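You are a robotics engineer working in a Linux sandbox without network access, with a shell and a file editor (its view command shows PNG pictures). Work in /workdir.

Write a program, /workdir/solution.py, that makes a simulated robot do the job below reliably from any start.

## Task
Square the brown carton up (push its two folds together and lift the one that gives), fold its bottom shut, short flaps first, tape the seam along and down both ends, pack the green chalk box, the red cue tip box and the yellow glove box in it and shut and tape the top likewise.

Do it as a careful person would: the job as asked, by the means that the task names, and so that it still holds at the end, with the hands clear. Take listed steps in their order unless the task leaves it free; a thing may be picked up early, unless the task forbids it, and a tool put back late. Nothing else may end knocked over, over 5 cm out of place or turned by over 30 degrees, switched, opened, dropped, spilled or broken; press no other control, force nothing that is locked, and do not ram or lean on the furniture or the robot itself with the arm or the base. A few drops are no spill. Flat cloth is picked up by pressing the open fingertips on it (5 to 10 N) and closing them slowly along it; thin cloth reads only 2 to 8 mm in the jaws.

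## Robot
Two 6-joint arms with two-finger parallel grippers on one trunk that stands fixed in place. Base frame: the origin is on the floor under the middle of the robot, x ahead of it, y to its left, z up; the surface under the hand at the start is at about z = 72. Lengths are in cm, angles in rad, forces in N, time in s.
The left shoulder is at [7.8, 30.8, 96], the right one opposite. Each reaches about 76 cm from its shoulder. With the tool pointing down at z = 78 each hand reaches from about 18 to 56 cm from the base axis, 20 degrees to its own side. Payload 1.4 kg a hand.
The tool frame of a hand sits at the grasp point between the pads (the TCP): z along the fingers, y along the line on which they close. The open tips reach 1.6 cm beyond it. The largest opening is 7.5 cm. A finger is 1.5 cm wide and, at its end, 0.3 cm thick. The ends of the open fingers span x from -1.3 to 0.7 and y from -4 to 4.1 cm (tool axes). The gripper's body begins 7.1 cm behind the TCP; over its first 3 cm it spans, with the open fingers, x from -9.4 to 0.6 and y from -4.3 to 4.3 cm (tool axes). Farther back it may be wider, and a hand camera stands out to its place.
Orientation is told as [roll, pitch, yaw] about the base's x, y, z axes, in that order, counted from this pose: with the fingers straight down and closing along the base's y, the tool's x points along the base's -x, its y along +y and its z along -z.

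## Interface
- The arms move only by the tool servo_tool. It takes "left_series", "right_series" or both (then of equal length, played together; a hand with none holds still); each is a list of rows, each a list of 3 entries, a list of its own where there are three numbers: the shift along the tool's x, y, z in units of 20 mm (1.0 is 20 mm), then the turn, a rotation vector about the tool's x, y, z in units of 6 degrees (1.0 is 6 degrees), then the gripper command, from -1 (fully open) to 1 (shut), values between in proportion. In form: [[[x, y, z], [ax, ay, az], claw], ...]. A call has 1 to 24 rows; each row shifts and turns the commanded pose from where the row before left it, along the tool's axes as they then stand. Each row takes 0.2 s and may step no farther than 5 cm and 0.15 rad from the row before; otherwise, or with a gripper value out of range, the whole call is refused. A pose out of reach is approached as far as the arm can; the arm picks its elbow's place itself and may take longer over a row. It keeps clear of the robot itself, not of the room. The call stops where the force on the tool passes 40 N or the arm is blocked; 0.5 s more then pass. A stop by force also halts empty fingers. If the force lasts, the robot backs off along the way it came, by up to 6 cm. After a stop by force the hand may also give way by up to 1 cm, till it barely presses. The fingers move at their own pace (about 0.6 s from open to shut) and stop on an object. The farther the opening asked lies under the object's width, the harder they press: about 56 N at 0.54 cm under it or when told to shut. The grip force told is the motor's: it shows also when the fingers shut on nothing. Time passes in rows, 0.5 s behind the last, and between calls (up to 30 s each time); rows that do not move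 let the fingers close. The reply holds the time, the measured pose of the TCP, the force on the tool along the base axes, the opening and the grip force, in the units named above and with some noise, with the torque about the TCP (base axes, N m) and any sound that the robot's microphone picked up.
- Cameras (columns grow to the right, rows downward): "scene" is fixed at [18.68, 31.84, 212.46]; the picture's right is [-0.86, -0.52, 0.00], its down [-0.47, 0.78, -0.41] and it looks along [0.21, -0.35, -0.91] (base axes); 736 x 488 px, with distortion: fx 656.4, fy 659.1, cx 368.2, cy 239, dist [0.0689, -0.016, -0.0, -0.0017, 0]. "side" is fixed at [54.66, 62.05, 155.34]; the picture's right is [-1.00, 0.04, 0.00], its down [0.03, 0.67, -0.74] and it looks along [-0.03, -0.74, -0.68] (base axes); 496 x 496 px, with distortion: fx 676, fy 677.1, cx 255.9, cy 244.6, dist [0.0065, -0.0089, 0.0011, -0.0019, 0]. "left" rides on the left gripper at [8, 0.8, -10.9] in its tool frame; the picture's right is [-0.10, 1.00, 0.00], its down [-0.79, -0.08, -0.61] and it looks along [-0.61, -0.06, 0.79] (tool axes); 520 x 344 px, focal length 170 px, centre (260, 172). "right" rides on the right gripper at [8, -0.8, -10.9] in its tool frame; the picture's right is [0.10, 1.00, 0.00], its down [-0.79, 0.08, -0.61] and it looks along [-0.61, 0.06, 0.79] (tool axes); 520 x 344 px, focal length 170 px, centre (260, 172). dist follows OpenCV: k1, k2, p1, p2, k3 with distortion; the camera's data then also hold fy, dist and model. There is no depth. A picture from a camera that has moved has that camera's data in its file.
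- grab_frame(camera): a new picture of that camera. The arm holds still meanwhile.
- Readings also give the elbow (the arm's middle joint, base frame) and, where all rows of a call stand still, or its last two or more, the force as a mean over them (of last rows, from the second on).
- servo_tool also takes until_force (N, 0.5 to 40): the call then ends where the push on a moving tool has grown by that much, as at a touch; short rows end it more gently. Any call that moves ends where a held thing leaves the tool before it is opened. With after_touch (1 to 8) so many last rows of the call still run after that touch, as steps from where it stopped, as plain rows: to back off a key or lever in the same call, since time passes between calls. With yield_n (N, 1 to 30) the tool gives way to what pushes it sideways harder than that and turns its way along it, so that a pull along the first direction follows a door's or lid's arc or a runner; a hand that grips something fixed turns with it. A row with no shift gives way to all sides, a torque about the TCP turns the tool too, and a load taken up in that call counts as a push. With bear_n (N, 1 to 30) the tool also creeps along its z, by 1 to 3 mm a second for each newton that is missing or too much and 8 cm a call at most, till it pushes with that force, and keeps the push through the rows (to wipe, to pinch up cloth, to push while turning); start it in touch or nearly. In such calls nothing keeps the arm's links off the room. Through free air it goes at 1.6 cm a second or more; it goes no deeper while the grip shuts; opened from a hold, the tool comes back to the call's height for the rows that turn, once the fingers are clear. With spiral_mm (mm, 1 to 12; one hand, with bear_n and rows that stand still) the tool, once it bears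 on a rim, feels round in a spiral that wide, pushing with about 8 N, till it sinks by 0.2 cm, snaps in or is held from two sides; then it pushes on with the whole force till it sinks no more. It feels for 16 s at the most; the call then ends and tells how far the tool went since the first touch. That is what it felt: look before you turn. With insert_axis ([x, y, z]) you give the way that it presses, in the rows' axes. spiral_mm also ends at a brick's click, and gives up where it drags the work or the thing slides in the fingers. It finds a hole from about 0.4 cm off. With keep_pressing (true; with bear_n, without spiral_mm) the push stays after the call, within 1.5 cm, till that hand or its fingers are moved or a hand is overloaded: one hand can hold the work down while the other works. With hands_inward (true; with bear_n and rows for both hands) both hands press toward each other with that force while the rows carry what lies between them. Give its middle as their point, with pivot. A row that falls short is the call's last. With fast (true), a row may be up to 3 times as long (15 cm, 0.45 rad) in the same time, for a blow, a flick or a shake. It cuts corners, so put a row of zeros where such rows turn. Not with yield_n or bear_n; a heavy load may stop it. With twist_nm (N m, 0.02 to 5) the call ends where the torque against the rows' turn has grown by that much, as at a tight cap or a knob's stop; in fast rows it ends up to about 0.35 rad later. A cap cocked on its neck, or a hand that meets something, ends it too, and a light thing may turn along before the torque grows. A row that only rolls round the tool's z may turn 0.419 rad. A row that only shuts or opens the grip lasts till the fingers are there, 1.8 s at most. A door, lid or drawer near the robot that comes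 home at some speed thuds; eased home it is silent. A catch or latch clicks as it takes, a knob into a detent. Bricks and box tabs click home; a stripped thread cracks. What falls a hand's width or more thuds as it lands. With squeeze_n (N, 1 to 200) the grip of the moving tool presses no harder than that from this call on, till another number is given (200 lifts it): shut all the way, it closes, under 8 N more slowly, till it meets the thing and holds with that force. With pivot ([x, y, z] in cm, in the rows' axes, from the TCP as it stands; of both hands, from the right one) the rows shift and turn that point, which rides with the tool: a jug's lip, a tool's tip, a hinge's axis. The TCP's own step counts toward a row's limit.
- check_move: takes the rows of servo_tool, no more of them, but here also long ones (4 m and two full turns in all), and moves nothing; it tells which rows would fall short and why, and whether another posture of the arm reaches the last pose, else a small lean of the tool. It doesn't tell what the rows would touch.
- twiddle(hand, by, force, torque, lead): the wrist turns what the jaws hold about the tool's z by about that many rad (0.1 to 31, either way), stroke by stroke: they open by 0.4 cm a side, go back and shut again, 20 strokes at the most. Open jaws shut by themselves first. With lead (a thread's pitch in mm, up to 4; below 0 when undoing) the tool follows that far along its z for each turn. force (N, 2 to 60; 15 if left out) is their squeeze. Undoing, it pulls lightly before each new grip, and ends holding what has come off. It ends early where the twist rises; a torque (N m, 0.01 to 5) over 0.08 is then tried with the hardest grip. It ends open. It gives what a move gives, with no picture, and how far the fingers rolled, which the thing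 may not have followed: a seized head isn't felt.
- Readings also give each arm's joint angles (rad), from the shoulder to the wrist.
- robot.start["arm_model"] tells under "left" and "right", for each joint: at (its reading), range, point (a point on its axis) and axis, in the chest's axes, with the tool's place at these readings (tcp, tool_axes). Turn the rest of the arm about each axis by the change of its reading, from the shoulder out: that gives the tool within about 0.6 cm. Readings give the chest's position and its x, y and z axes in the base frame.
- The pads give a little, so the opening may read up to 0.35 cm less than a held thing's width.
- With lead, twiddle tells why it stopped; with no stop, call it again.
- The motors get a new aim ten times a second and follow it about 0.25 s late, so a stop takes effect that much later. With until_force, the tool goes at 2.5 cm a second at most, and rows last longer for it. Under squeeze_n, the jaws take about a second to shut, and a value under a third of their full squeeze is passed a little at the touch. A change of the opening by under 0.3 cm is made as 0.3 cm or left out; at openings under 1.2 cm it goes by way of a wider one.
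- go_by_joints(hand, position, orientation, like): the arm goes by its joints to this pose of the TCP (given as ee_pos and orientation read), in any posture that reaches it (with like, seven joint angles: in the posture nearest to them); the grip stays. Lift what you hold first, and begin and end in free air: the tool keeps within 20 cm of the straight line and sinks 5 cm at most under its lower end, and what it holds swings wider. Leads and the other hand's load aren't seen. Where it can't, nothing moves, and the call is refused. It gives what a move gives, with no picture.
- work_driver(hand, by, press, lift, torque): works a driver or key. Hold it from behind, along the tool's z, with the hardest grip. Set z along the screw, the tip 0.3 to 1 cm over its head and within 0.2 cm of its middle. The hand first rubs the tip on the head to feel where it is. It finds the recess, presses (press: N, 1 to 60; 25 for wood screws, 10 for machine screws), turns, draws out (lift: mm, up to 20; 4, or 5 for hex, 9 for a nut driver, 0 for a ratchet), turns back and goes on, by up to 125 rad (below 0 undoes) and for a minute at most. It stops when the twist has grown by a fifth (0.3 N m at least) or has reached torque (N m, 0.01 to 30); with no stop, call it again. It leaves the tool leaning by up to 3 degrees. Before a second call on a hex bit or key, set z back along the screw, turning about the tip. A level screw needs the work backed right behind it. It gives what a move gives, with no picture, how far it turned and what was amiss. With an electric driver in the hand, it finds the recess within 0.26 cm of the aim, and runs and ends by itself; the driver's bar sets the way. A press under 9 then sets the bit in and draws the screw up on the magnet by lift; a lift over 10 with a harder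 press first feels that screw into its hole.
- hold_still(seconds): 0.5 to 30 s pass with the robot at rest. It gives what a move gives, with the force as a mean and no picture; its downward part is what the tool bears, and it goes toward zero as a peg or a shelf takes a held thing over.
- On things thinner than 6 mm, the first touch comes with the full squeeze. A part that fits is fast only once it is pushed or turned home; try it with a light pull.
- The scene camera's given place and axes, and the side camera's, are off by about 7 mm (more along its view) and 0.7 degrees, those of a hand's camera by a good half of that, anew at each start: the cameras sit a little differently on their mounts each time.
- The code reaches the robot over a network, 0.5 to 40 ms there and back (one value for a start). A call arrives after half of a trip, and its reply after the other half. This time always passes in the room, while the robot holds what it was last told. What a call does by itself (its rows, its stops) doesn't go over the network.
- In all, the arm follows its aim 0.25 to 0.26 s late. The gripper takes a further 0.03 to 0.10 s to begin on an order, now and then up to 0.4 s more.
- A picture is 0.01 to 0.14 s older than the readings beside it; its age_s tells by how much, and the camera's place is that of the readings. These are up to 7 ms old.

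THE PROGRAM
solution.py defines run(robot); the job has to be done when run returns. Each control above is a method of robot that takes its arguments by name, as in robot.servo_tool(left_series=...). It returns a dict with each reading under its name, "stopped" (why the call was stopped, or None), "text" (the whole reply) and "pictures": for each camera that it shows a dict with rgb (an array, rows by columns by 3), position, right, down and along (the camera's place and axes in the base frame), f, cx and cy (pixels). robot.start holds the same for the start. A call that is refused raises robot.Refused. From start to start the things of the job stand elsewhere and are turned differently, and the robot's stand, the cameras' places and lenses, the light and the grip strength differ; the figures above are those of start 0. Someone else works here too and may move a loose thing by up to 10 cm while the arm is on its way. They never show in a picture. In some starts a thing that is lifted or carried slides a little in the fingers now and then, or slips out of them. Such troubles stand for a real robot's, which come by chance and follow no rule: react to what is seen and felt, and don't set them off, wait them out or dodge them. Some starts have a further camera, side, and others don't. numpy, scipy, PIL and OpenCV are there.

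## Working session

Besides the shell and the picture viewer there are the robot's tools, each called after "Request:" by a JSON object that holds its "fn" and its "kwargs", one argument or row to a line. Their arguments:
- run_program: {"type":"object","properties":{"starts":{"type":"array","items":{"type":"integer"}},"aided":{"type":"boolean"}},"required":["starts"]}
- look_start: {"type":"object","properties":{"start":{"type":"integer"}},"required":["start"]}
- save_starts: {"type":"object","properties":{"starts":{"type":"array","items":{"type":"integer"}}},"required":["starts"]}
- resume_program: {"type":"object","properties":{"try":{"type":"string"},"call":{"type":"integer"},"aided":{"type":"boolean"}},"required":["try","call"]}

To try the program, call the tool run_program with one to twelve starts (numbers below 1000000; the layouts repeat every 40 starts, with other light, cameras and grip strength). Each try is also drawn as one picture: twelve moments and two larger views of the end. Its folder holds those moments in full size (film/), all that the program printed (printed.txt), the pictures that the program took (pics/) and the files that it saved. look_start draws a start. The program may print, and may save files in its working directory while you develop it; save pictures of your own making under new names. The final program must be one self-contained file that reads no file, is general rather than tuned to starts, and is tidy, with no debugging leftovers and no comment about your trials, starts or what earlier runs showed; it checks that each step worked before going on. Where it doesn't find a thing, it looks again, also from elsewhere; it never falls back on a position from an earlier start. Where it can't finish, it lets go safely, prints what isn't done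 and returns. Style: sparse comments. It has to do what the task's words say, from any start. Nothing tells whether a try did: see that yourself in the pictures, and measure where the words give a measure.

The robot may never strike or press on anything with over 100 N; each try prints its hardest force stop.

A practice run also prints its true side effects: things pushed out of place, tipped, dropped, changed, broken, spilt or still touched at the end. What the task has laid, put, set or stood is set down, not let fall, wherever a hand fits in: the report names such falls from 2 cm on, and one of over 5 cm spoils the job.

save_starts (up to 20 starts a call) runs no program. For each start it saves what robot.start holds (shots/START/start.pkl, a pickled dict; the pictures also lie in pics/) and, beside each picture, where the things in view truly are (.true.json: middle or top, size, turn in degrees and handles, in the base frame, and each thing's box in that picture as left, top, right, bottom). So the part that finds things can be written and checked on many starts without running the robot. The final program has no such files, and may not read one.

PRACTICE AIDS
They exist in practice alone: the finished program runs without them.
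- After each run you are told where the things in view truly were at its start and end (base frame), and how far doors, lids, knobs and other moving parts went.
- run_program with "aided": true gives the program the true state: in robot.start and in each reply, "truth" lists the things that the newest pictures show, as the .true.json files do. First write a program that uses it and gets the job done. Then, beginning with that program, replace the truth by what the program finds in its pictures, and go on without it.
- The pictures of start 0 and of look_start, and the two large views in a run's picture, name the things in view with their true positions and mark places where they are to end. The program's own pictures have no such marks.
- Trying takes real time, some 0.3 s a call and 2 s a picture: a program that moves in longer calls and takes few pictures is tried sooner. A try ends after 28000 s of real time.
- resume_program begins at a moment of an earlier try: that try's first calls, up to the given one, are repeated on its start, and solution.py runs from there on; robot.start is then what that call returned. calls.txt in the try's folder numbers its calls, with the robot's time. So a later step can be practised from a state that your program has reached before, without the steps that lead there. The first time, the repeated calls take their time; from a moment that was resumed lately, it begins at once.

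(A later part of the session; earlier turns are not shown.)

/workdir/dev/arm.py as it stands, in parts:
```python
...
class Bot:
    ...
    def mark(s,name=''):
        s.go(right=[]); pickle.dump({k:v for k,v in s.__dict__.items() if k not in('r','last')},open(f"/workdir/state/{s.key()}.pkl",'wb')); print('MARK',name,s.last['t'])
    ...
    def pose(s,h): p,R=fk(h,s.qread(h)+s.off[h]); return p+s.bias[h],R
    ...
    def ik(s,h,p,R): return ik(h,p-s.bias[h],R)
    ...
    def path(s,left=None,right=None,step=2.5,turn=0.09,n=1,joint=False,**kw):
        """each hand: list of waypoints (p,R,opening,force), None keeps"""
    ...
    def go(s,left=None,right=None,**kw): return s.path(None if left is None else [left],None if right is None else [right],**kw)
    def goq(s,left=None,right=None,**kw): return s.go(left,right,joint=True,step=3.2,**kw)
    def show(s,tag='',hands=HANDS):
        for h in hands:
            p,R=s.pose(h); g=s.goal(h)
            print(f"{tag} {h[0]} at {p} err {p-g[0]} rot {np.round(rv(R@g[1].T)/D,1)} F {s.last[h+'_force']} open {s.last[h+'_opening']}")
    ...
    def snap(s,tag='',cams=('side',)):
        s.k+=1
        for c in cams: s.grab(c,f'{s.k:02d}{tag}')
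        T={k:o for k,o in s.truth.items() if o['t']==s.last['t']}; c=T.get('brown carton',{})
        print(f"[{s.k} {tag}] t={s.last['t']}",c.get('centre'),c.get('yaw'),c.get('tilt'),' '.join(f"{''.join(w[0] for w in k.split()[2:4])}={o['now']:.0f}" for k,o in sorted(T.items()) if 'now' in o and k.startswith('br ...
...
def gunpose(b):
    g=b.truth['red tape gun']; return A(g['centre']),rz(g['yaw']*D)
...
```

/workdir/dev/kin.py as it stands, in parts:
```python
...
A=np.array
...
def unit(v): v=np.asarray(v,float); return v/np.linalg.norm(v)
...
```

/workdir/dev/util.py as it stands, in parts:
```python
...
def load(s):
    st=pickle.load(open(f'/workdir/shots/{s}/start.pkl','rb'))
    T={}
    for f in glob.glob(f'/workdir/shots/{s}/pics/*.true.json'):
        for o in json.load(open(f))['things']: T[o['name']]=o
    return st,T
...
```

```bash
cd /workdir && cat dev/kin.py dev/arm.py dev/mont.py dev/util.py
```

```text
import numpy as np
from scipy.spatial.transform import Rotation as Rot
A=np.array
def rx(a): c,s=np.cos(a),np.sin(a); return A([[1,0,0],[0,c,-s],[0,s,c]])
def ry(a): c,s=np.cos(a),np.sin(a); return A([[c,0,s],[0,1,0],[-s,0,c]])
def rz(a): c,s=np.cos(a),np.sin(a); return A([[c,-s,0],[s,c,0],[0,0,1]])
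DOWN=np.diag([-1.,1,-1]); AHEAD=A([[0,0,1.],[0,1,0],[-1,0,0]])
LO=A([-2.583,-1.536,0.035,-1.536,0.035,-2.059]); HI=A([3.019,2.059,3.054,1.536,3.107,2.059])
SG={'left':-1,'right':1}
FORE=np.hypot(24.5,6); BEND=np.arctan2(6,24.5)
def fk(side,q,links=False):
    g=SG[side]; B=rz(g*q[0]); sh=A([6,-30*g,96.])+B@[2,0,0]
    el=sh+B@ry(q[1])@[0,0,26.4]
    wr=el+B@ry(q[1]+q[2]-np.pi/2)@[24.5,0,6]
    M=B@ry(q[1]+q[2]-np.pi/2+q[3]); W=wr+M@[7.4,0,0]
    R=M@rz(-g*(q[4]-np.pi/2))@rx(g*q[5])@AHEAD
    p=W+R@[4.4,0,16.63]
    return (p,R,sh,el,wr,W) if links else (p,R)
def ik(side,p,R):
    g=SG[side]; W=p-R@[4.4,0,16.63]-[6,-30*g,96]
    a=np.arctan2(W[1],W[0]); N=rz(-a)@R@AHEAD.T
    yaw=np.arcsin(np.clip(N[1,0],-1,1)); phi=np.arctan2(-N[2,0],N[0,0]); roll=np.arctan2(-N[1,2],N[1,1])
    if phi<-2: phi+=2*np.pi
    r=np.hypot(W[0],W[1])-2-7.4*np.cos(phi); h=W[2]+7.4*np.sin(phi)
    d=np.hypot(r,h); over=d-(26.4+FORE)
    c=np.clip((d*d-26.4**2-FORE**2)/(2*26.4*FORE),-1,1); e=np.arccos(c)
    q2=np.arctan2(r,h)-np.arctan2(FORE*np.sin(e),26.4+FORE*np.cos(e)); q4=e+BEND
    q=A([g*a,q2,q4,phi-q2-q4+np.pi/2,np.pi/2-g*yaw,g*roll])
    return q,min(np.min(q-LO),np.min(HI-q),-over/5)
def ori(o): return rz(o[2])@ry(o[1])@rx(o[0])@DOWN
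def rpy(R): return Rot.from_matrix(R@DOWN).as_euler('xyz')
def rv(R): return Rot.from_matrix(R).as_rotvec()
def rm(v): return Rot.from_rotvec(v).as_matrix()
def unit(v): v=np.asarray(v,float); return v/np.linalg.norm(v)
def frame(z,x=None,y=None):
    z=unit(z)
    if x is not None:
        y=unit(np.cross(z,x)); return np.column_stack([np.cross(y,z),y,z])
    x=unit(np.cross(y,z)); return np.column_stack([x,np.cross(z,x),z])
def jac(side,q):
    p,R=fk(side,q); J=np.zeros((6,6))
    for j in range(6):
        p1,R1=fk(side,q+1e-5*np.eye(6)[j]); J[:,j]=np.r_[(p1-p)/100,rv(R1@R.T)]/1e-5
    return J
import numpy as np, cv2, pickle
from kin import *
np.set_printoptions(precision=2,suppress=True,linewidth=170)
D=np.pi/180; Z=A([0,0,1.]); HANDS=('left','right')
FRIC=A([.42,.9,.65,.7,.6,.6])*D
KP=A([80,80,80,10,10,10.])
OFF2={'right':A([-0.28,-1.03,0.96,-0.92,-0.35,-1.29])*D,'left':A([0.1,0.65,-0.47,1.88,1.28,-4.3])*D}
def slerp(R0,R1,u): return R0@rm(rv(R0.T@R1)*u)
class Bot:
    def __init__(s,robot,off=OFF2):
        s.r=robot; s.last=dict(robot.start); s.off=off; s.truth={}; s.note(s.last); s.k=0
        s.bias={h:np.zeros(3) for h in HANDS}; s.qc={};s.qd={};s.lean={};s.F={};s.claw={}
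        for h in HANDS:
            s.sync(h); s.claw[h]=s.last[h+'_opening'] if s.last[h+'_grip_force']<3 else 0
        import glob
        k=A(s.key().split('_'),float); F=[(abs(A(f.split('/')[-1][:-4].split('_'),float)-k).max(),f) for f in glob.glob('/workdir/state/*.pkl')]
        if s.last['t']>0:
            d,f=min(F); print('state',f,d); assert d<0.5; s.__dict__.update(pickle.load(open(f,'rb')))
    def key(s): return f"{s.last['t']}_{s.last['left_ee_pos'][0]}_{s.last['right_ee_pos'][0]}_{s.last['right_ee_pos'][1]}"
    def mark(s,name=''):
        s.go(right=[]); pickle.dump({k:v for k,v in s.__dict__.items() if k not in('r','last')},open(f"/workdir/state/{s.key()}.pkl",'wb')); print('MARK',name,s.last['t'])
    def sync(s,h):
        s.qc[h]=s.qread(h); s.qd[h]=s.qc[h]+s.off[h]; s.lean[h]=np.zeros(6); s.F[h]=np.zeros(6)
    def note(s,r):
        t=r.get('truth')
        if t:
            for o in (t['things'] if isinstance(t,dict) else t): s.truth[o['name']]=dict(o,t=s.last['t'])
    def qread(s,h): return ik(h,A(s.last[h+'_ee_pos'],float),ori(s.last[h+'_orientation']))[0]
    def pose(s,h): p,R=fk(h,s.qread(h)+s.off[h]); return p+s.bias[h],R
    def goal(s,h): p,R=fk(h,s.qd[h]); return p+s.bias[h],R
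    def ik(s,h,p,R): return ik(h,p-s.bias[h],R)
    def play(s,paths,**kw):
        """paths: hand -> list of (q true, opening, wrench)"""
        n=len(next(iter(paths.values())))
        for i in range(0,n,24):
            rows={}
            for h,P in paths.items():
                rows[h]=[]; p,R=fk(h,s.qc[h])
                for q,c,F in P[i:i+24]:
                    s.lean[h]=np.clip(s.lean[h]+(q-s.qd[h])/(0.3*D),-1,1); s.qd[h]=q; s.claw[h]=c; s.F[h]=F
                    s.qc[h]=np.clip(q-s.off[h]+FRIC*s.lean[h]+(jac(h,q).T@F/KP if F.any() else 0),LO+.01,HI-.01)
                    p1,R1=fk(h,s.qc[h]); rows[h].append([(R.T@(p1-p)/2).tolist(),(rv(R.T@R1)/(6*D)).tolist(),float(np.clip(1-2*c/7.5,-1,1))]); p,R=p1,R1
            r=s.r.servo_tool(**{h+'_series':v for h,v in rows.items()},**kw); s.last.update(r); s.note(r)
            for k in r:
                if 'sound' in k or 'heard' in k: print('SOUND',r[k])
            if r['stopped']:
                print('STOP',r['stopped'])
                for h in paths: s.sync(h)
                break
        return r
    def path(s,left=None,right=None,step=2.5,turn=0.09,n=1,joint=False,**kw):
        """each hand: list of waypoints (p,R,opening,force), None keeps"""
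        G={h:g for h,g in (('left',left),('right',right)) if g is not None}; out={h:[] for h in G}
        cur={h:(*s.goal(h),s.claw[h],s.F[h]) for h in G}
        for i in range(max(map(len,G.values()))):
            nxt={}; m=n
            for h,g in G.items():
                w=list(g[i]) if i<len(g) else []; w+=[None]*(4-len(w))
                if w[3] is not None: w[3]=np.r_[w[3],0,0,0][:6]
                w=nxt[h]=[c if x is None else A(x,float) for x,c in zip(w,cur[h])]
                q,mg=s.ik(h,w[0],w[1])
                if mg<0: print('UNREACHABLE',h,w[0],q,mg)
                if joint:
                    q0=s.ik(h,*cur[h][:2])[0]; P=[fk(h,q0+(q-q0)*k/20) for k in range(21)]
                    m=max(m,20*max(max(np.linalg.norm(a[0]-b[0])/step,np.linalg.norm(rv(a[1].T@b[1]))/turn) for a,b in zip(P,P[1:])))
                else: m=max(m,np.linalg.norm(w[0]-cur[h][0])/step,np.linalg.norm(rv(cur[h][1].T@w[1]))/turn)
                m=max(m,np.linalg.norm(w[3][:3]-cur[h][3][:3])/1.5,np.linalg.norm(w[3][3:]-cur[h][3][3:])/0.3)
            m=int(np.ceil(m-1e-6))
            for h in G:
                a,b=cur[h],nxt[h]; q0,q1=s.ik(h,*a[:2])[0],s.ik(h,*b[:2])[0]
                for u in np.arange(1,m+1)/m:
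                    out[h].append((q0+(q1-q0)*u if joint else s.ik(h,a[0]+(b[0]-a[0])*u,slerp(a[1],b[1],u))[0],float(b[2]),a[3]+(b[3]-a[3])*u))
            cur=nxt
        return s.play(out,**kw)
    def go(s,left=None,right=None,**kw): return s.path(None if left is None else [left],None if right is None else [right],**kw)
    def goq(s,left=None,right=None,**kw): return s.go(left,right,joint=True,step=3.2,**kw)
    def show(s,tag='',hands=HANDS):
        for h in hands:
            p,R=s.pose(h); g=s.goal(h)
            print(f"{tag} {h[0]} at {p} err {p-g[0]} rot {np.round(rv(R@g[1].T)/D,1)} F {s.last[h+'_force']} open {s.last[h+'_opening']}")
    def grab(s,cam,name=None):
        r=s.r.grab_frame(camera=cam); s.note(r); pic=r['pictures'][cam]
        if name is not None: pickle.dump({'pic':dict(pic),'read':{k:v for k,v in s.last.items() if k!='pictures'},'truth':dict(s.truth),'off':s.off},open(f'{name}_{cam}.pkl','wb'))
        return pic
    def snap(s,tag='',cams=('side',)):
        s.k+=1
        for c in cams: s.grab(c,f'{s.k:02d}{tag}')
        T={k:o for k,o in s.truth.items() if o['t']==s.last['t']}; c=T.get('brown carton',{})
        print(f"[{s.k} {tag}] t={s.last['t']}",c.get('centre'),c.get('yaw'),c.get('tilt'),' '.join(f"{''.join(w[0] for w in k.split()[2:4])}={o['now']:.0f}" for k,o in sorted(T.items()) if 'now' in o and k.startswith('brown')))
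    def low(s,h,pose=None):
        p,R=pose or s.pose(h); w=s.last[h+'_opening']/2+.25
        return min((p+R@[x,y,1.6])[2] for x in(-.9,.6) for y in(-w,w))
    def touch(s,hands=HANDS,z=72,up=0.4):
        """sink on to a known surface, correct the height, rise again"""
        g={h:s.goal(h) for h in hands}
        s.go(**{h:[g[h][0]-Z*(s.low(h,g[h])-z+1.6)] for h in hands},step=.5)
        for h in hands: d=z-s.low(h); s.bias[h]=s.bias[h]+d*Z; print('touch',h,round(d,2),s.bias[h],s.last[h+'_force'])
        if up is not None:
            g={h:s.goal(h) for h in hands}; s.go(**{h:[g[h][0]-Z*(s.low(h,g[h])-z-up)] for h in hands},step=.7)
def tip(p,R): return p-R@[-0.1,0,1.6]
def gunpose(b):
    g=b.truth['red tape gun']; return A(g['centre']),rz(g['yaw']*D)
def gunsay(b,tag=''):
    g=b.truth['red tape gun']; print('   gun',tag,g['t'],g['centre'],g['yaw'],g['tilt'],g.get('handles'))
#!/usr/bin/env python3
"""mont.py cols scale file[:x0,y0,x1,y1] ... -> v/a.jpg"""
import sys,pickle,os,numpy as np,cv2
cols=int(sys.argv[1]); wid=int(sys.argv[2]); ims=[]
for a in sys.argv[3:]:
    f,*c=a.split(':')
    im=pickle.load(open(f,'rb'))['pic']['rgb'][...,::-1] if f.endswith('pkl') else cv2.imread(f)
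    if c: x0,y0,x1,y1=map(int,c[0].split(',')); im=im[y0:y1,x0:x1]
    k=wid/im.shape[1]; im=cv2.resize(np.ascontiguousarray(im),None,fx=k,fy=k,interpolation=cv2.INTER_CUBIC if k>1 else cv2.INTER_AREA)
    g=float(os.environ.get('G',1)); im=(255*(im/255.)**g).astype(np.uint8)
    cv2.putText(im,os.path.basename(f)[:-4],(3,14),0,0.5,(255,255,0),1); ims.append(im)
rows=[]
for i in range(0,len(ims),cols):
    r=ims[i:i+cols]; H=max(m.shape[0] for m in r); W=np.zeros((H,wid*cols,3),np.uint8)
    for j,m in enumerate(r): W[:m.shape[0],j*wid:j*wid+m.shape[1]]=m[:,:wid]
    rows.append(W)
cv2.imwrite('/workdir/v/a.jpg',np.vstack(rows),[1,90])
import json,pickle,glob,numpy as np,cv2
def load(s):
    st=pickle.load(open(f'/workdir/shots/{s}/start.pkl','rb'))
    T={}
    for f in glob.glob(f'/workdir/shots/{s}/pics/*.true.json'):
        for o in json.load(open(f))['things']: T[o['name']]=o
    return st,T
def project(c,P):
    P=np.asarray(P,float)-np.asarray(c['position'])
    x,y,z=P@np.asarray(c['right']),P@np.asarray(c['down']),P@np.asarray(c['along'])
    z=np.where(z>0.1,z,np.nan)
    x=x/z;y=y/z
    if 'dist' in c:
        k1,k2,p1,p2,k3=c['dist'];r=x*x+y*y
        x,y=x*k+2*p1*x*y+p2*(r+2*x*x),y*k+p1*(r+2*y*y)+2*p2*x*y
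    return np.stack([c['f']*x+c['cx'],c.get('fy',c['f'])*y+c['cy']],-1)
def topdown(c,z=72,x0=-10,x1=90,y0=-70,y1=45,s=4):
    X,Y=np.meshgrid(np.arange(x1,x0,-1/s),np.arange(y1,y0,-1/s),indexing='ij')
    uv=np.nan_to_num(project(c,np.stack([X,Y,X*0+z],-1)),nan=-9).astype(np.float32)
    return cv2.remap(c['rgb'],uv[...,0],uv[...,1],cv2.INTER_LINEAR)
```

View /workdir/start0/pics/000_side.png

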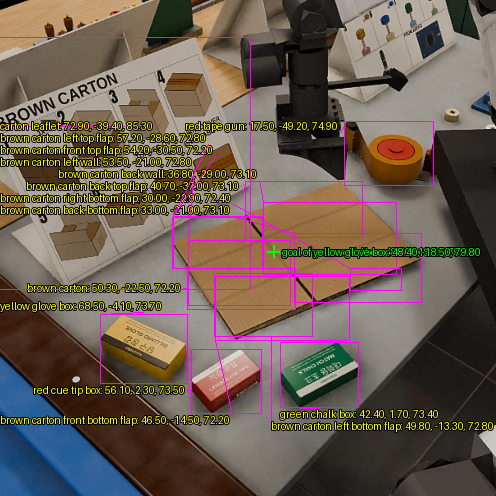

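```bash
cd /workdir && ls runs/022_start2 runs/022_start2/pics && python3 - <<'E'
import json,glob
for f in glob.glob('shots/2/pics/*side*.true.json')+glob.glob('shots/2/pics/*scene*.true.json'):
    for o in json.load(open(f))['things']:
        print({k:v for k,v in o.items() if k!='box'})
    break
E
```

```text
runs/022_start2:
01_side.pkl
02_right.pkl
02_side.pkl
03_side.pkl
04_side.pkl
05_side.pkl
06_side.pkl
07_right.pkl
07_side.pkl
calls.txt
film
film.png
pics
printed.txt
solution.py

runs/022_start2/pics:
000_left.json
000_left.png
000_right.json
000_right.png
000_scene.json
000_scene.png
000_side.json
000_side.png
001_side.json
001_side.png
003_side.json
003_side.png
004_right.json
004_right.png
009_side.json
009_side.png
011_side.json
011_side.png
014_side.json
014_side.png
016_side.json
016_side.png
018_side.json
018_side.png
019_right.json
019_right.png
{'name': 'brown carton', 'centre': [49.1, -1.1, 72.2], 'size': [22.0, 10.1, 0.4], 'yaw': -135.0, 'tilt': 0, 'foot_top_z': [72.0, 72.3]}
{'name': 'green chalk box', 'centre': [50.1, 25.5, 73.4], 'size': [10.5, 5.4, 2.8], 'yaw': 30.0, 'tilt': 0, 'foot_top_z': [72.0, 74.8]}
{'name': 'brown carton inside', 'top': [46.0, 2.1, 79.8], 'size': [20.8, 13.8], 'yaw': -135.0}
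{'name': 'red cue tip box', 'centre': [65.9, 17.1, 73.5], 'size': [9.0, 5.0, 3.0], 'yaw': -142.0, 'tilt': 0, 'foot_top_z': [72.0, 75.0]}
{'name': 'yellow glove box', 'centre': [70.9, 5.9, 73.7], 'size': [12.0, 5.6, 3.4], 'yaw': -83.0, 'tilt': 0, 'foot_top_z': [72.0, 75.4]}
{'name': 'brown carton back bottom flap', 'centre': [32.3, -5.4, 73.1], 'handles': [[27.6, -5.8, 73.1]], 'moves': 'turns', 'axis': [-0.71, -0.71, 0.0], 'pivot': [35.0, -8.1, 73.1], 'now': 0.0, 'shut_open': [90.0, 0.0]}
{'name': 'brown carton left bottom flap', 'centre': [45.6, 7.4, 72.8], 'handles': [[41.8, 7.8, 72.9]], 'moves': 'turns', 'axis': [-0.71, -0.71, 0.03], 'pivot': [48.3, 4.7, 72.8], 'now': 0.0, 'shut_open': [90.0, 0.0]}
{'name': 'brown carton right bottom flap', 'centre': [30.1, -8.1, 72.4], 'handles': [[29.6, -4.3, 72.4]], 'moves': 'turns', 'axis': [0.71, 0.71, -0.03], 'pivot': [32.8, -10.8, 72.4], 'now': -0.0, 'shut_open': [90.0, 0.0]}
{'name': 'brown carton front bottom flap', 'centre': [42.9, 5.2, 72.2], 'handles': [[43.3, 9.8, 72.2]], 'moves': 'turns', 'axis': [0.71, 0.71, 0.0], 'pivot': [45.6, 2.5, 72.2], 'now': 0.0, 'shut_open': [90.0, 0.0]}
{'name': 'brown carton back wall', 'centre': [38.5, -11.7, 73.1], 'moves': 'turns', 'axis': [-0.71, 0.71, 0.0], 'pivot': [30.8, -19.4, 72.9], 'now': 178.0, 'shut_open': [90.0, 0.0]}
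{'name': 'red tape gun', 'centre': [19.7, -24.6, 74.9], 'size': [30.7, 12.5, 5.8], 'yaw': -45.0, 'tilt': 0, 'foot_top_z': [72.0, 77.8], 'handles': [[11.9, -19.2, 74.9]]}
{'name': 'brown carton left wall', 'centre': [51.6, 1.4, 72.8], 'moves': 'turns', 'axis': [-0.71, 0.71, 0.0], 'pivot': [46.3, -3.9, 72.9], 'now': 2.0, 'shut_open': [90.0, 0.0]}
{'name': 'brown carton back top flap', 'centre': [44.8, -17.9, 73.1], 'handles': [[46.9, -20.0, 73.1]], 'moves': 'turns', 'axis': [0.71, 0.71, 0.0], 'pivot': [42.1, -15.2, 73.1], 'now': 0.0, 'shut_open': [90.0, 0.0]}
{'name': 'brown carton front top flap', 'centre': [55.4, -7.3, 72.2], 'handles': [[57.5, -9.4, 72.2]], 'moves': 'turns', 'axis': [-0.71, -0.71, 0.0], 'pivot': [52.7, -4.6, 72.2], 'now': 0.0, 'shut_open': [90.0, 0.0]}
{'name': 'brown carton left top flap', 'centre': [57.6, -4.6, 72.8], 'handles': [[59.7, -6.7, 72.8]], 'moves': 'turns', 'axis': [0.71, 0.71, -0.03], 'pivot': [54.9, -1.9, 72.8], 'now': 0.0, 'shut_open': [90.0, 0.0]}
```

```bash
cd /workdir && python3 dev/mont.py 2 700 runs/022_start2/07_right.pkl runs/022_start2/07_side.pkl; ls runs/005_start10 | head -60; cat runs/022_start2/printed.txt | tail -8
```

```text
c00_left.pkl
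c00_right.pkl
c01_left.pkl
c01_right.pkl
c02_left.pkl
c02_right.pkl
c03_left.pkl
c03_right.pkl
c04_left.pkl
c04_right.pkl
c05_left.pkl
c05_right.pkl
c06_left.pkl
c06_right.pkl
c07_left.pkl
c07_right.pkl
c08_left.pkl
c08_right.pkl
c09_left.pkl
c09_right.pkl
c10_left.pkl
c10_right.pkl
c11_left.pkl
c11_right.pkl
c12_left.pkl
c12_right.pkl
c13_left.pkl
c13_right.pkl
c14_left.pkl
c14_right.pkl
c15_left.pkl
c15_right.pkl
c16_left.pkl
c16_right.pkl
c17_left.pkl
c17_right.pkl
c18_left.pkl
c18_right.pkl
c19_left.pkl
c19_right.pkl
c20_left.pkl
c20_right.pkl
c21_left.pkl
c21_right.pkl
calls.txt
film
film.png
pics
printed.txt
s_scene.pkl
s_side.pkl
sfm.pkl
solution.py
[5 ] t=11.6 [49.1, -1.1, 72.2] -135.0 0 bb=0 bt=0 bw=178 fb=0 lb=0 lt=0 lw=2 rb=-0 rt=-0 rw=2
   gun  11.6 [24.2, -36.6, 74.9] -71.0 0 [[19.5, -28.3, 74.9]]
4 r at [ 27.09 -43.34  79.19] err [-0.28  0.8   0.19] rot [1.  0.7 0.3] F [-2.9, 5.8, 10.2] open 5.96
[6 ] t=13.2 [49.1, -1.1, 72.2] -135.0 0 bb=0 bt=0 bw=178 fb=0 lb=0 lw=2 rb=-0 rt=-0 rw=2
   gun  13.2 [25.7, -40.3, 74.9] -82.0 0 [[22.6, -31.3, 74.9]]
[7 ] t=15.0 [49.1, -1.1, 72.2] -135.0 0 bb=0 bt=0 bw=178 fb=0 lb=0 lw=2 rb=-0 rt=-0 rw=2
   gun  15.0 [25.7, -40.3, 74.9] -82.0 0 [[22.6, -31.3, 74.9]]
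MARK  15.8
```

View /workdir/v/a.jpg

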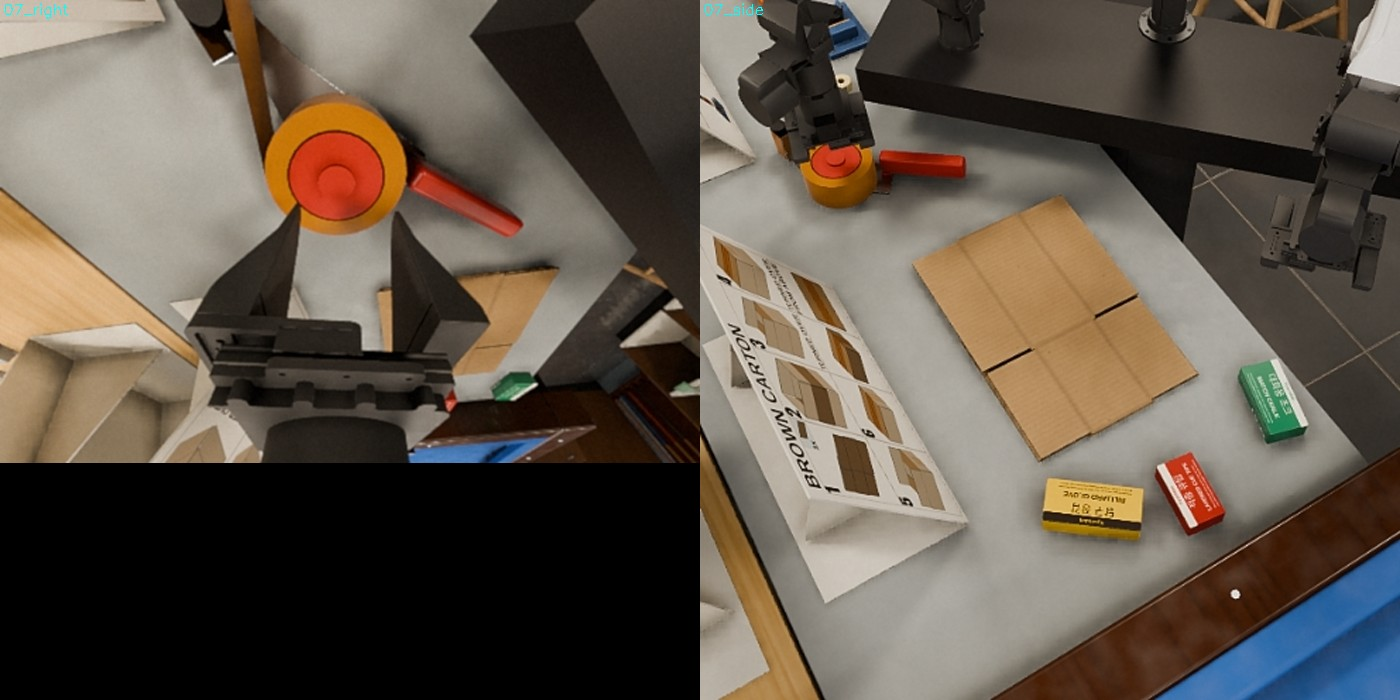

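```bash
cd /workdir && python3 dev/mont.py 6 260 $(ls runs/005_start10/c*_right.pkl) $(ls runs/005_start10/c*_left.pkl | head -14)
```

```text
(no output)
```

View /workdir/v/a.jpg

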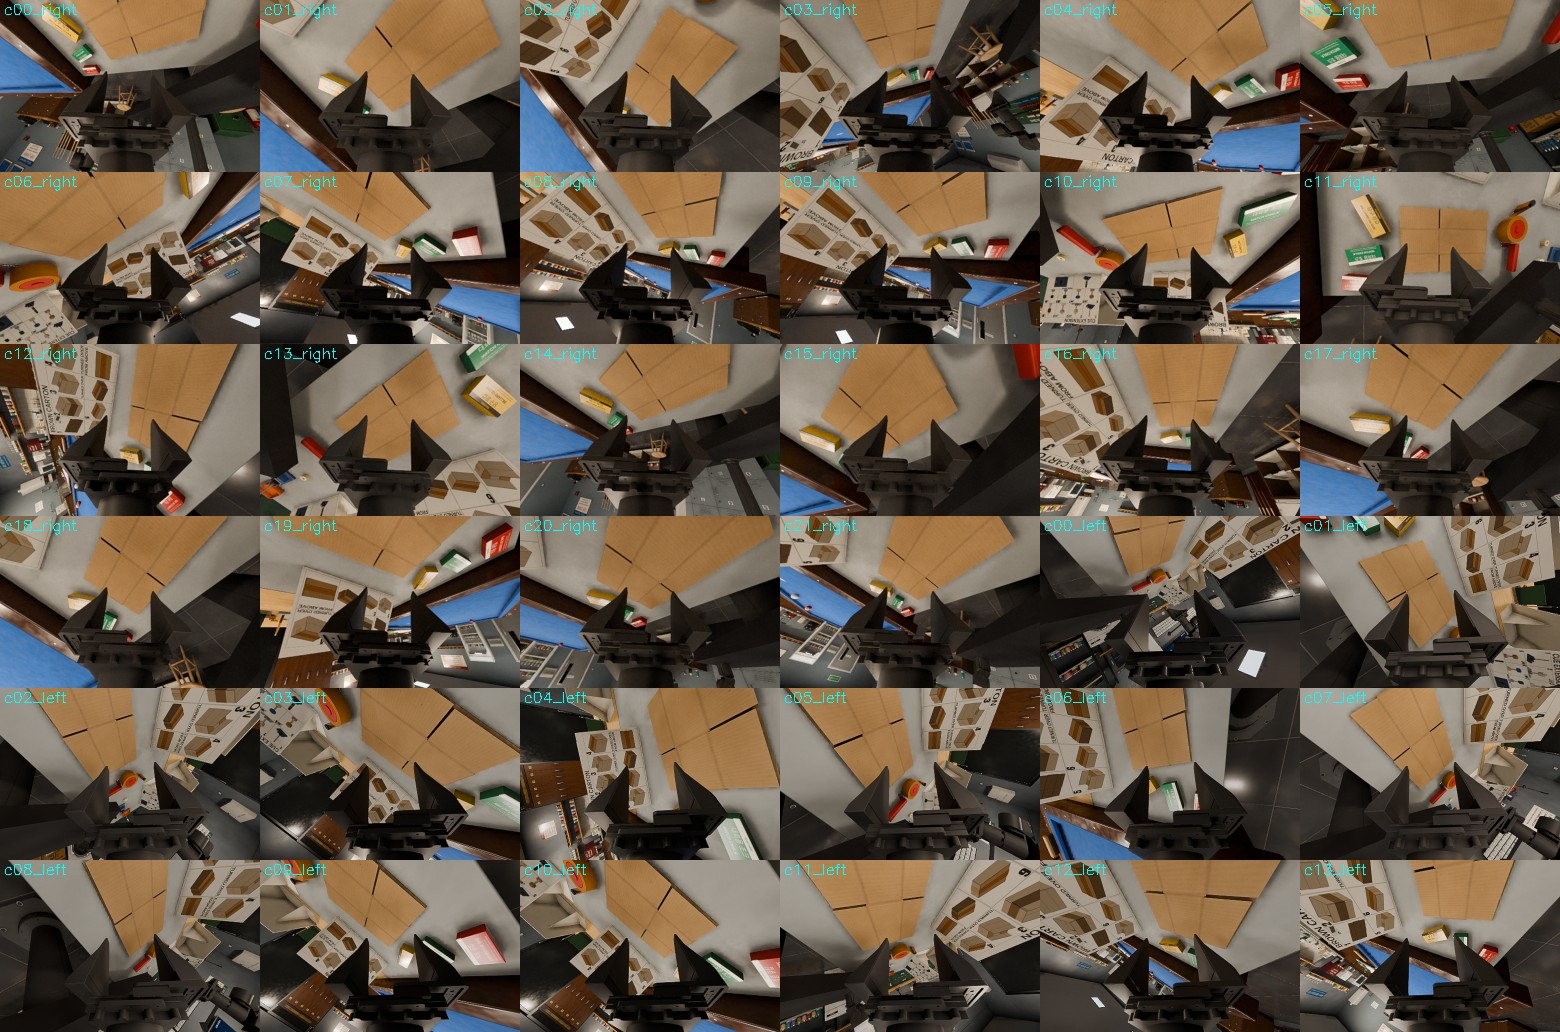

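```bash
cd /workdir && ls -la v/ && ls runs/00[1-9]*/ | head -80
```

```text
total 5252
drwxr-xr-x 2 agent agent    4096 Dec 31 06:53 .
drwxr-xr-x 9 agent agent    4096 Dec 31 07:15 ..
-rw-r--r-- 1 agent agent  470098 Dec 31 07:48 a.jpg
-rw-r--r-- 1 agent agent 1293539 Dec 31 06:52 a.png
-rw-r--r-- 1 agent agent  720373 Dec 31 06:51 scenes0.jpg
-rw-r--r-- 1 agent agent  731584 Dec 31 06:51 scenes10.jpg
-rw-r--r-- 1 agent agent  747371 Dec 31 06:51 scenes20.jpg
-rw-r--r-- 1 agent agent  700989 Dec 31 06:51 scenes30.jpg
-rw-r--r-- 1 agent agent  694511 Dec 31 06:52 sides.jpg
runs/003_start10/:
calls.txt
film
film.png
g1_right.pkl
g1_scene.pkl
g2_right.pkl
g3_right.pkl
g4_right.pkl
g4_side.pkl
pics
printed.txt
solution.py

runs/004_start2/:
calls.txt
film
film.png
g0_right.pkl
g1_right.pkl
g2_right.pkl
g3_right.pkl
pics
printed.txt
solution.py

runs/005_start10/:
c00_left.pkl
c00_right.pkl
c01_left.pkl
c01_right.pkl
c02_left.pkl
c02_right.pkl
c03_left.pkl
c03_right.pkl
c04_left.pkl
c04_right.pkl
c05_left.pkl
c05_right.pkl
c06_left.pkl
c06_right.pkl
c07_left.pkl
c07_right.pkl
c08_left.pkl
c08_right.pkl
c09_left.pkl
c09_right.pkl
c10_left.pkl
c10_right.pkl
c11_left.pkl
c11_right.pkl
c12_left.pkl
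c12_right.pkl
c13_left.pkl
c13_right.pkl
c14_left.pkl
c14_right.pkl
c15_left.pkl
c15_right.pkl
c16_left.pkl
c16_right.pkl
c17_left.pkl
c17_right.pkl
c18_left.pkl
c18_right.pkl
c19_left.pkl
c19_right.pkl
c20_left.pkl
c20_right.pkl
c21_left.pkl
c21_right.pkl
calls.txt
film
film.png
pics
printed.txt
s_scene.pkl
s_side.pkl
sfm.pkl
solution.py
```

```bash
cd /workdir && python3 - <<'E'
import pickle,cv2,numpy as np
ims=[]
for f in ['runs/005_start10/c02_right.pkl','runs/005_start10/c04_right.pkl']:
    im=pickle.load(open(f,'rb'))['pic']['rgb'][::-1,::-1,::-1]
    ims.append(cv2.resize(np.ascontiguousarray(im[:,260:]),None,fx=2.6,fy=2.6,interpolation=cv2.INTER_CUBIC))
cv2.imwrite('v/b.jpg',np.hstack(ims))
E
G=0.7 python3 dev/mont.py 2 700 runs/003_start10/g1_right.pkl runs/003_start10/g2_right.pkl runs/003_start10/g3_right.pkl runs/003_start10/g4_right.pkl
```

```text
(no output)
```

View /workdir/v/b.jpg

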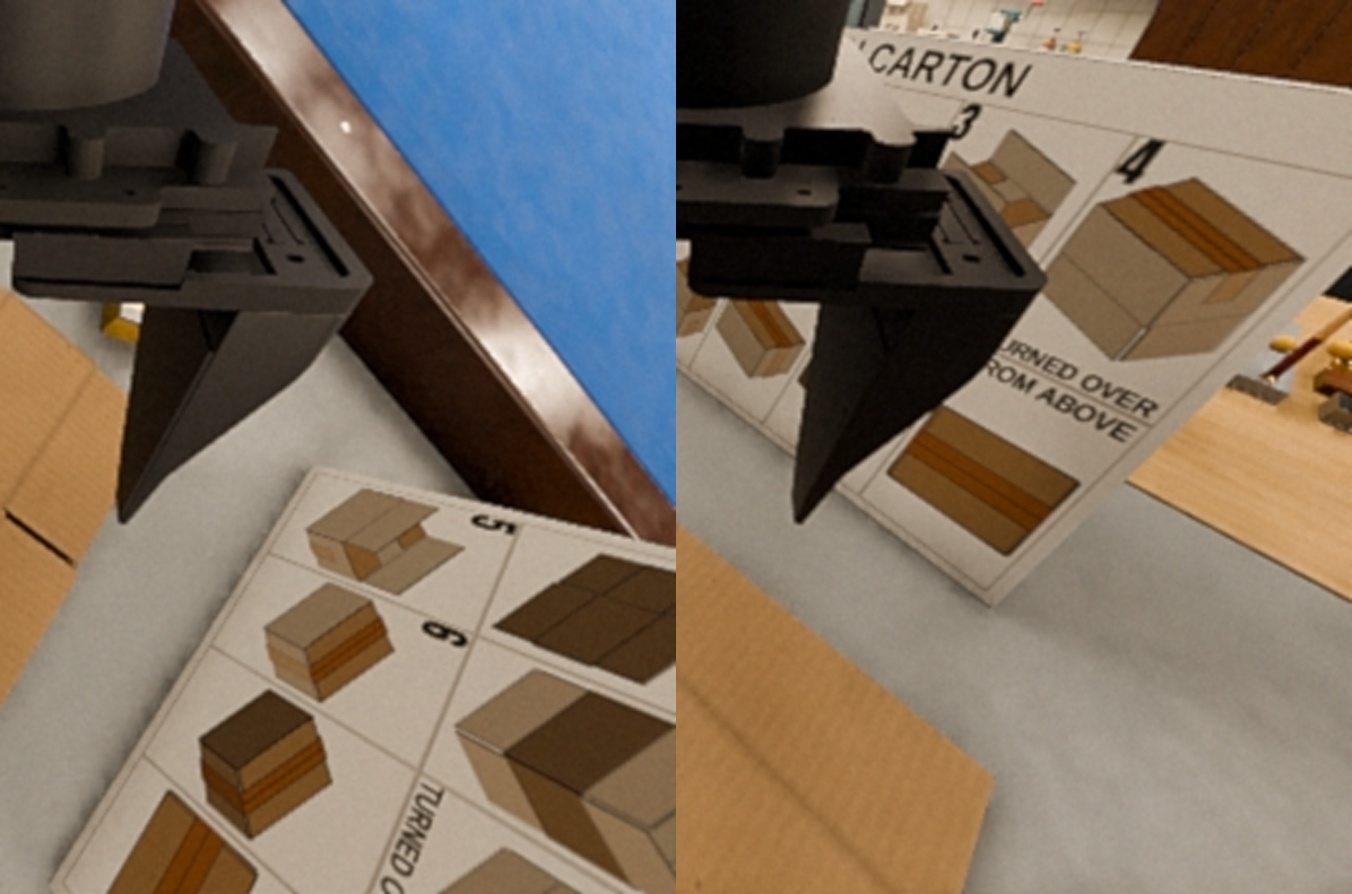

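View /workdir/v/a.jpg

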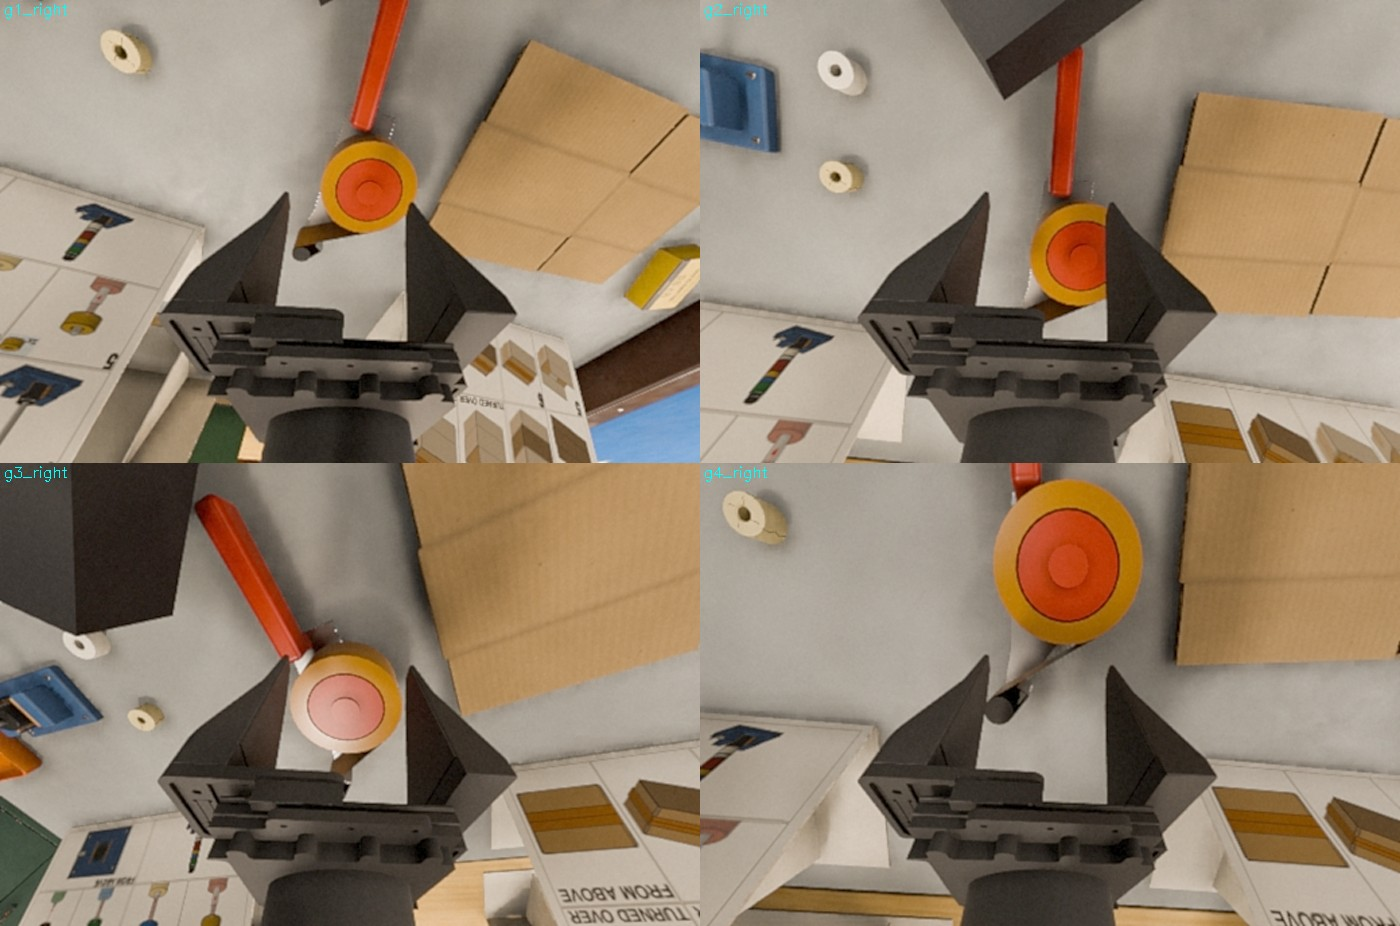

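```bash
cd /workdir && G=0.6 python3 dev/mont.py 2 700 runs/004_start2/g0_right.pkl runs/004_start2/g1_right.pkl runs/004_start2/g2_right.pkl runs/004_start2/g3_right.pkl
```

```text
(no output)
```

View /workdir/v/a.jpg

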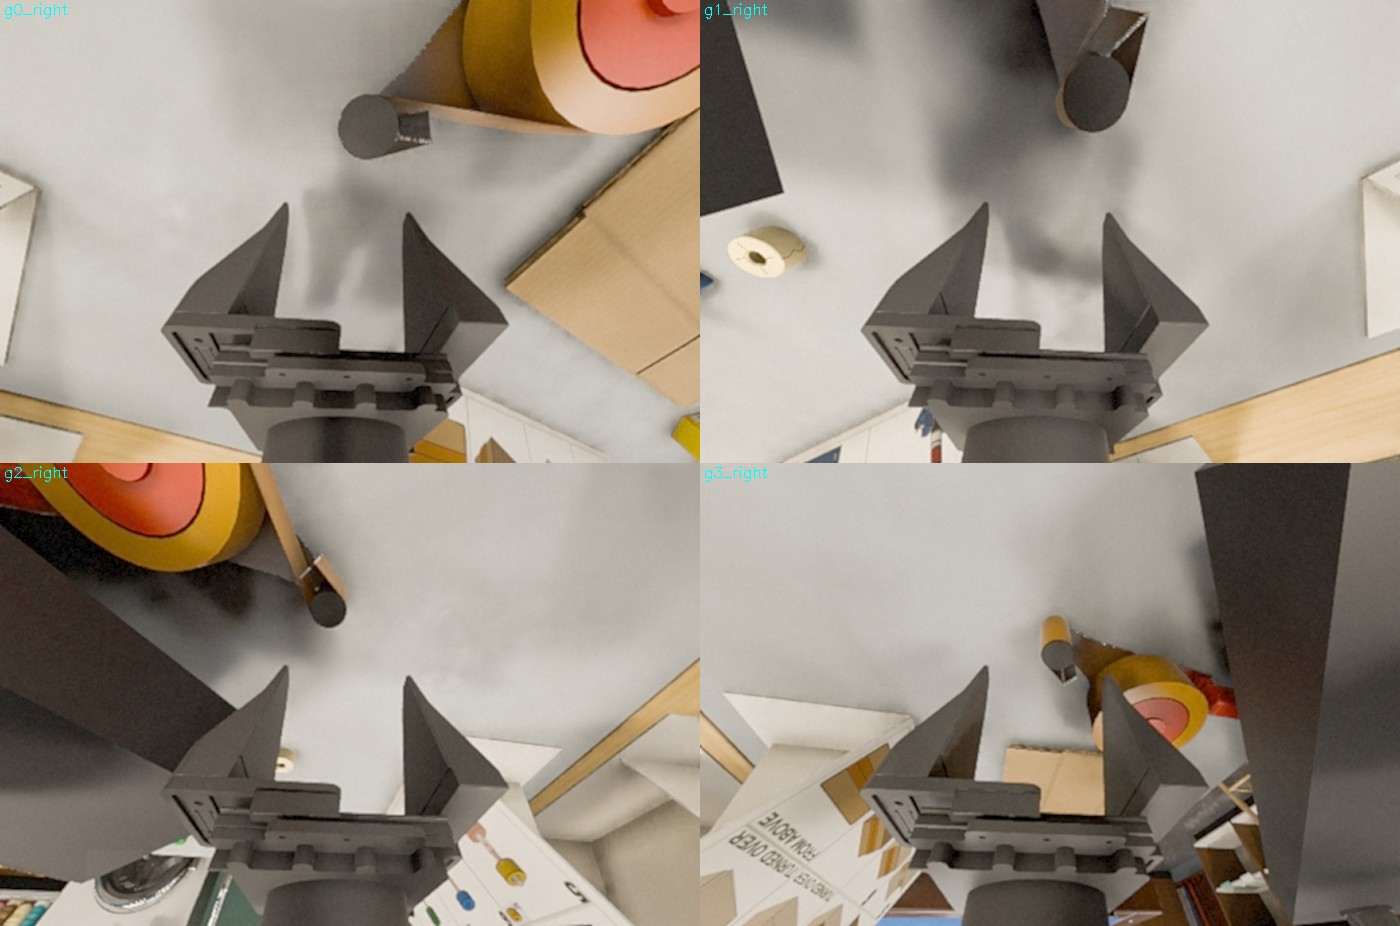

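```bash
cd /workdir && cat >> dev/arm.py <<'E'
ROLLER=A([14.15,-5.05,0.1])
def gunframe(u,al):
    f=-unit(u); x=np.cos(al*D)*f-np.sin(al*D)*Z; y=np.sin(al*D)*f+np.cos(al*D)*Z
    return np.column_stack([x,y,np.cross(x,y)])
def gunhand(hold,at,u,al):
    G=gunframe(u,al); return [A(at,float)+G@(hold[0]-ROLLER),G@hold[1]]
def guninhand(b,h='right'):
    g=b.truth['red tape gun']; p,R=b.pose(h)
    print('   gun t',g['t'],'centre in tool',R.T@(A(g['centre'])-p),'handle',R.T@(A(g['handles'][0])-p),'tilt',g['tilt'],'yaw',g['yaw'],'grip',b.last[h+'_grip_force'],'open',b.last[h+'_opening'],'M',b.last[h+'_moment'])
E
cat > solution.py <<'E'
import sys,os,time
sys.path.insert(0,'/workdir/dev')
from arm import *
def run(robot):
    b=Bot(robot); b.snap(); g,G=gunpose(b)
    hold=(A([-5.3,-1.7,-0.9]),np.diag([1.,-1,-1]))
    p=g+G@hold[0]; R=G@hold[1]; print(b.ik('right',p,R))
    b.goq(right=[p+9*Z,R,4.5]); b.go(right=[p+1.0*Z],step=1.5); b.go(right=[p],step=.5); b.show('at',['right'])
    b.snap(cams=('side','right')); guninhand(b)
    b.go(right=[None,None,0],n=6); b.show('shut',['right']); b.snap(cams=('side','right')); guninhand(b)
    b.go(right=[p+6*Z],step=1); b.show('lift',['right']); b.snap(cams=('side','right')); guninhand(b)
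    b.go(right=[p+[10,0,22]]); b.show('lift',['right']); b.snap(); guninhand(b)
    u=A([-.707,.707,0]); w=gunhand(hold,[45.6,-18.8,80],u,45); print(b.ik('right',*w))
    b.goq(right=w); b.show('ready',['right']); b.snap(cams=('side','right','scene')); guninhand(b)
    b.hold=hold; b.mark()
E
```

```text
(no output)
```

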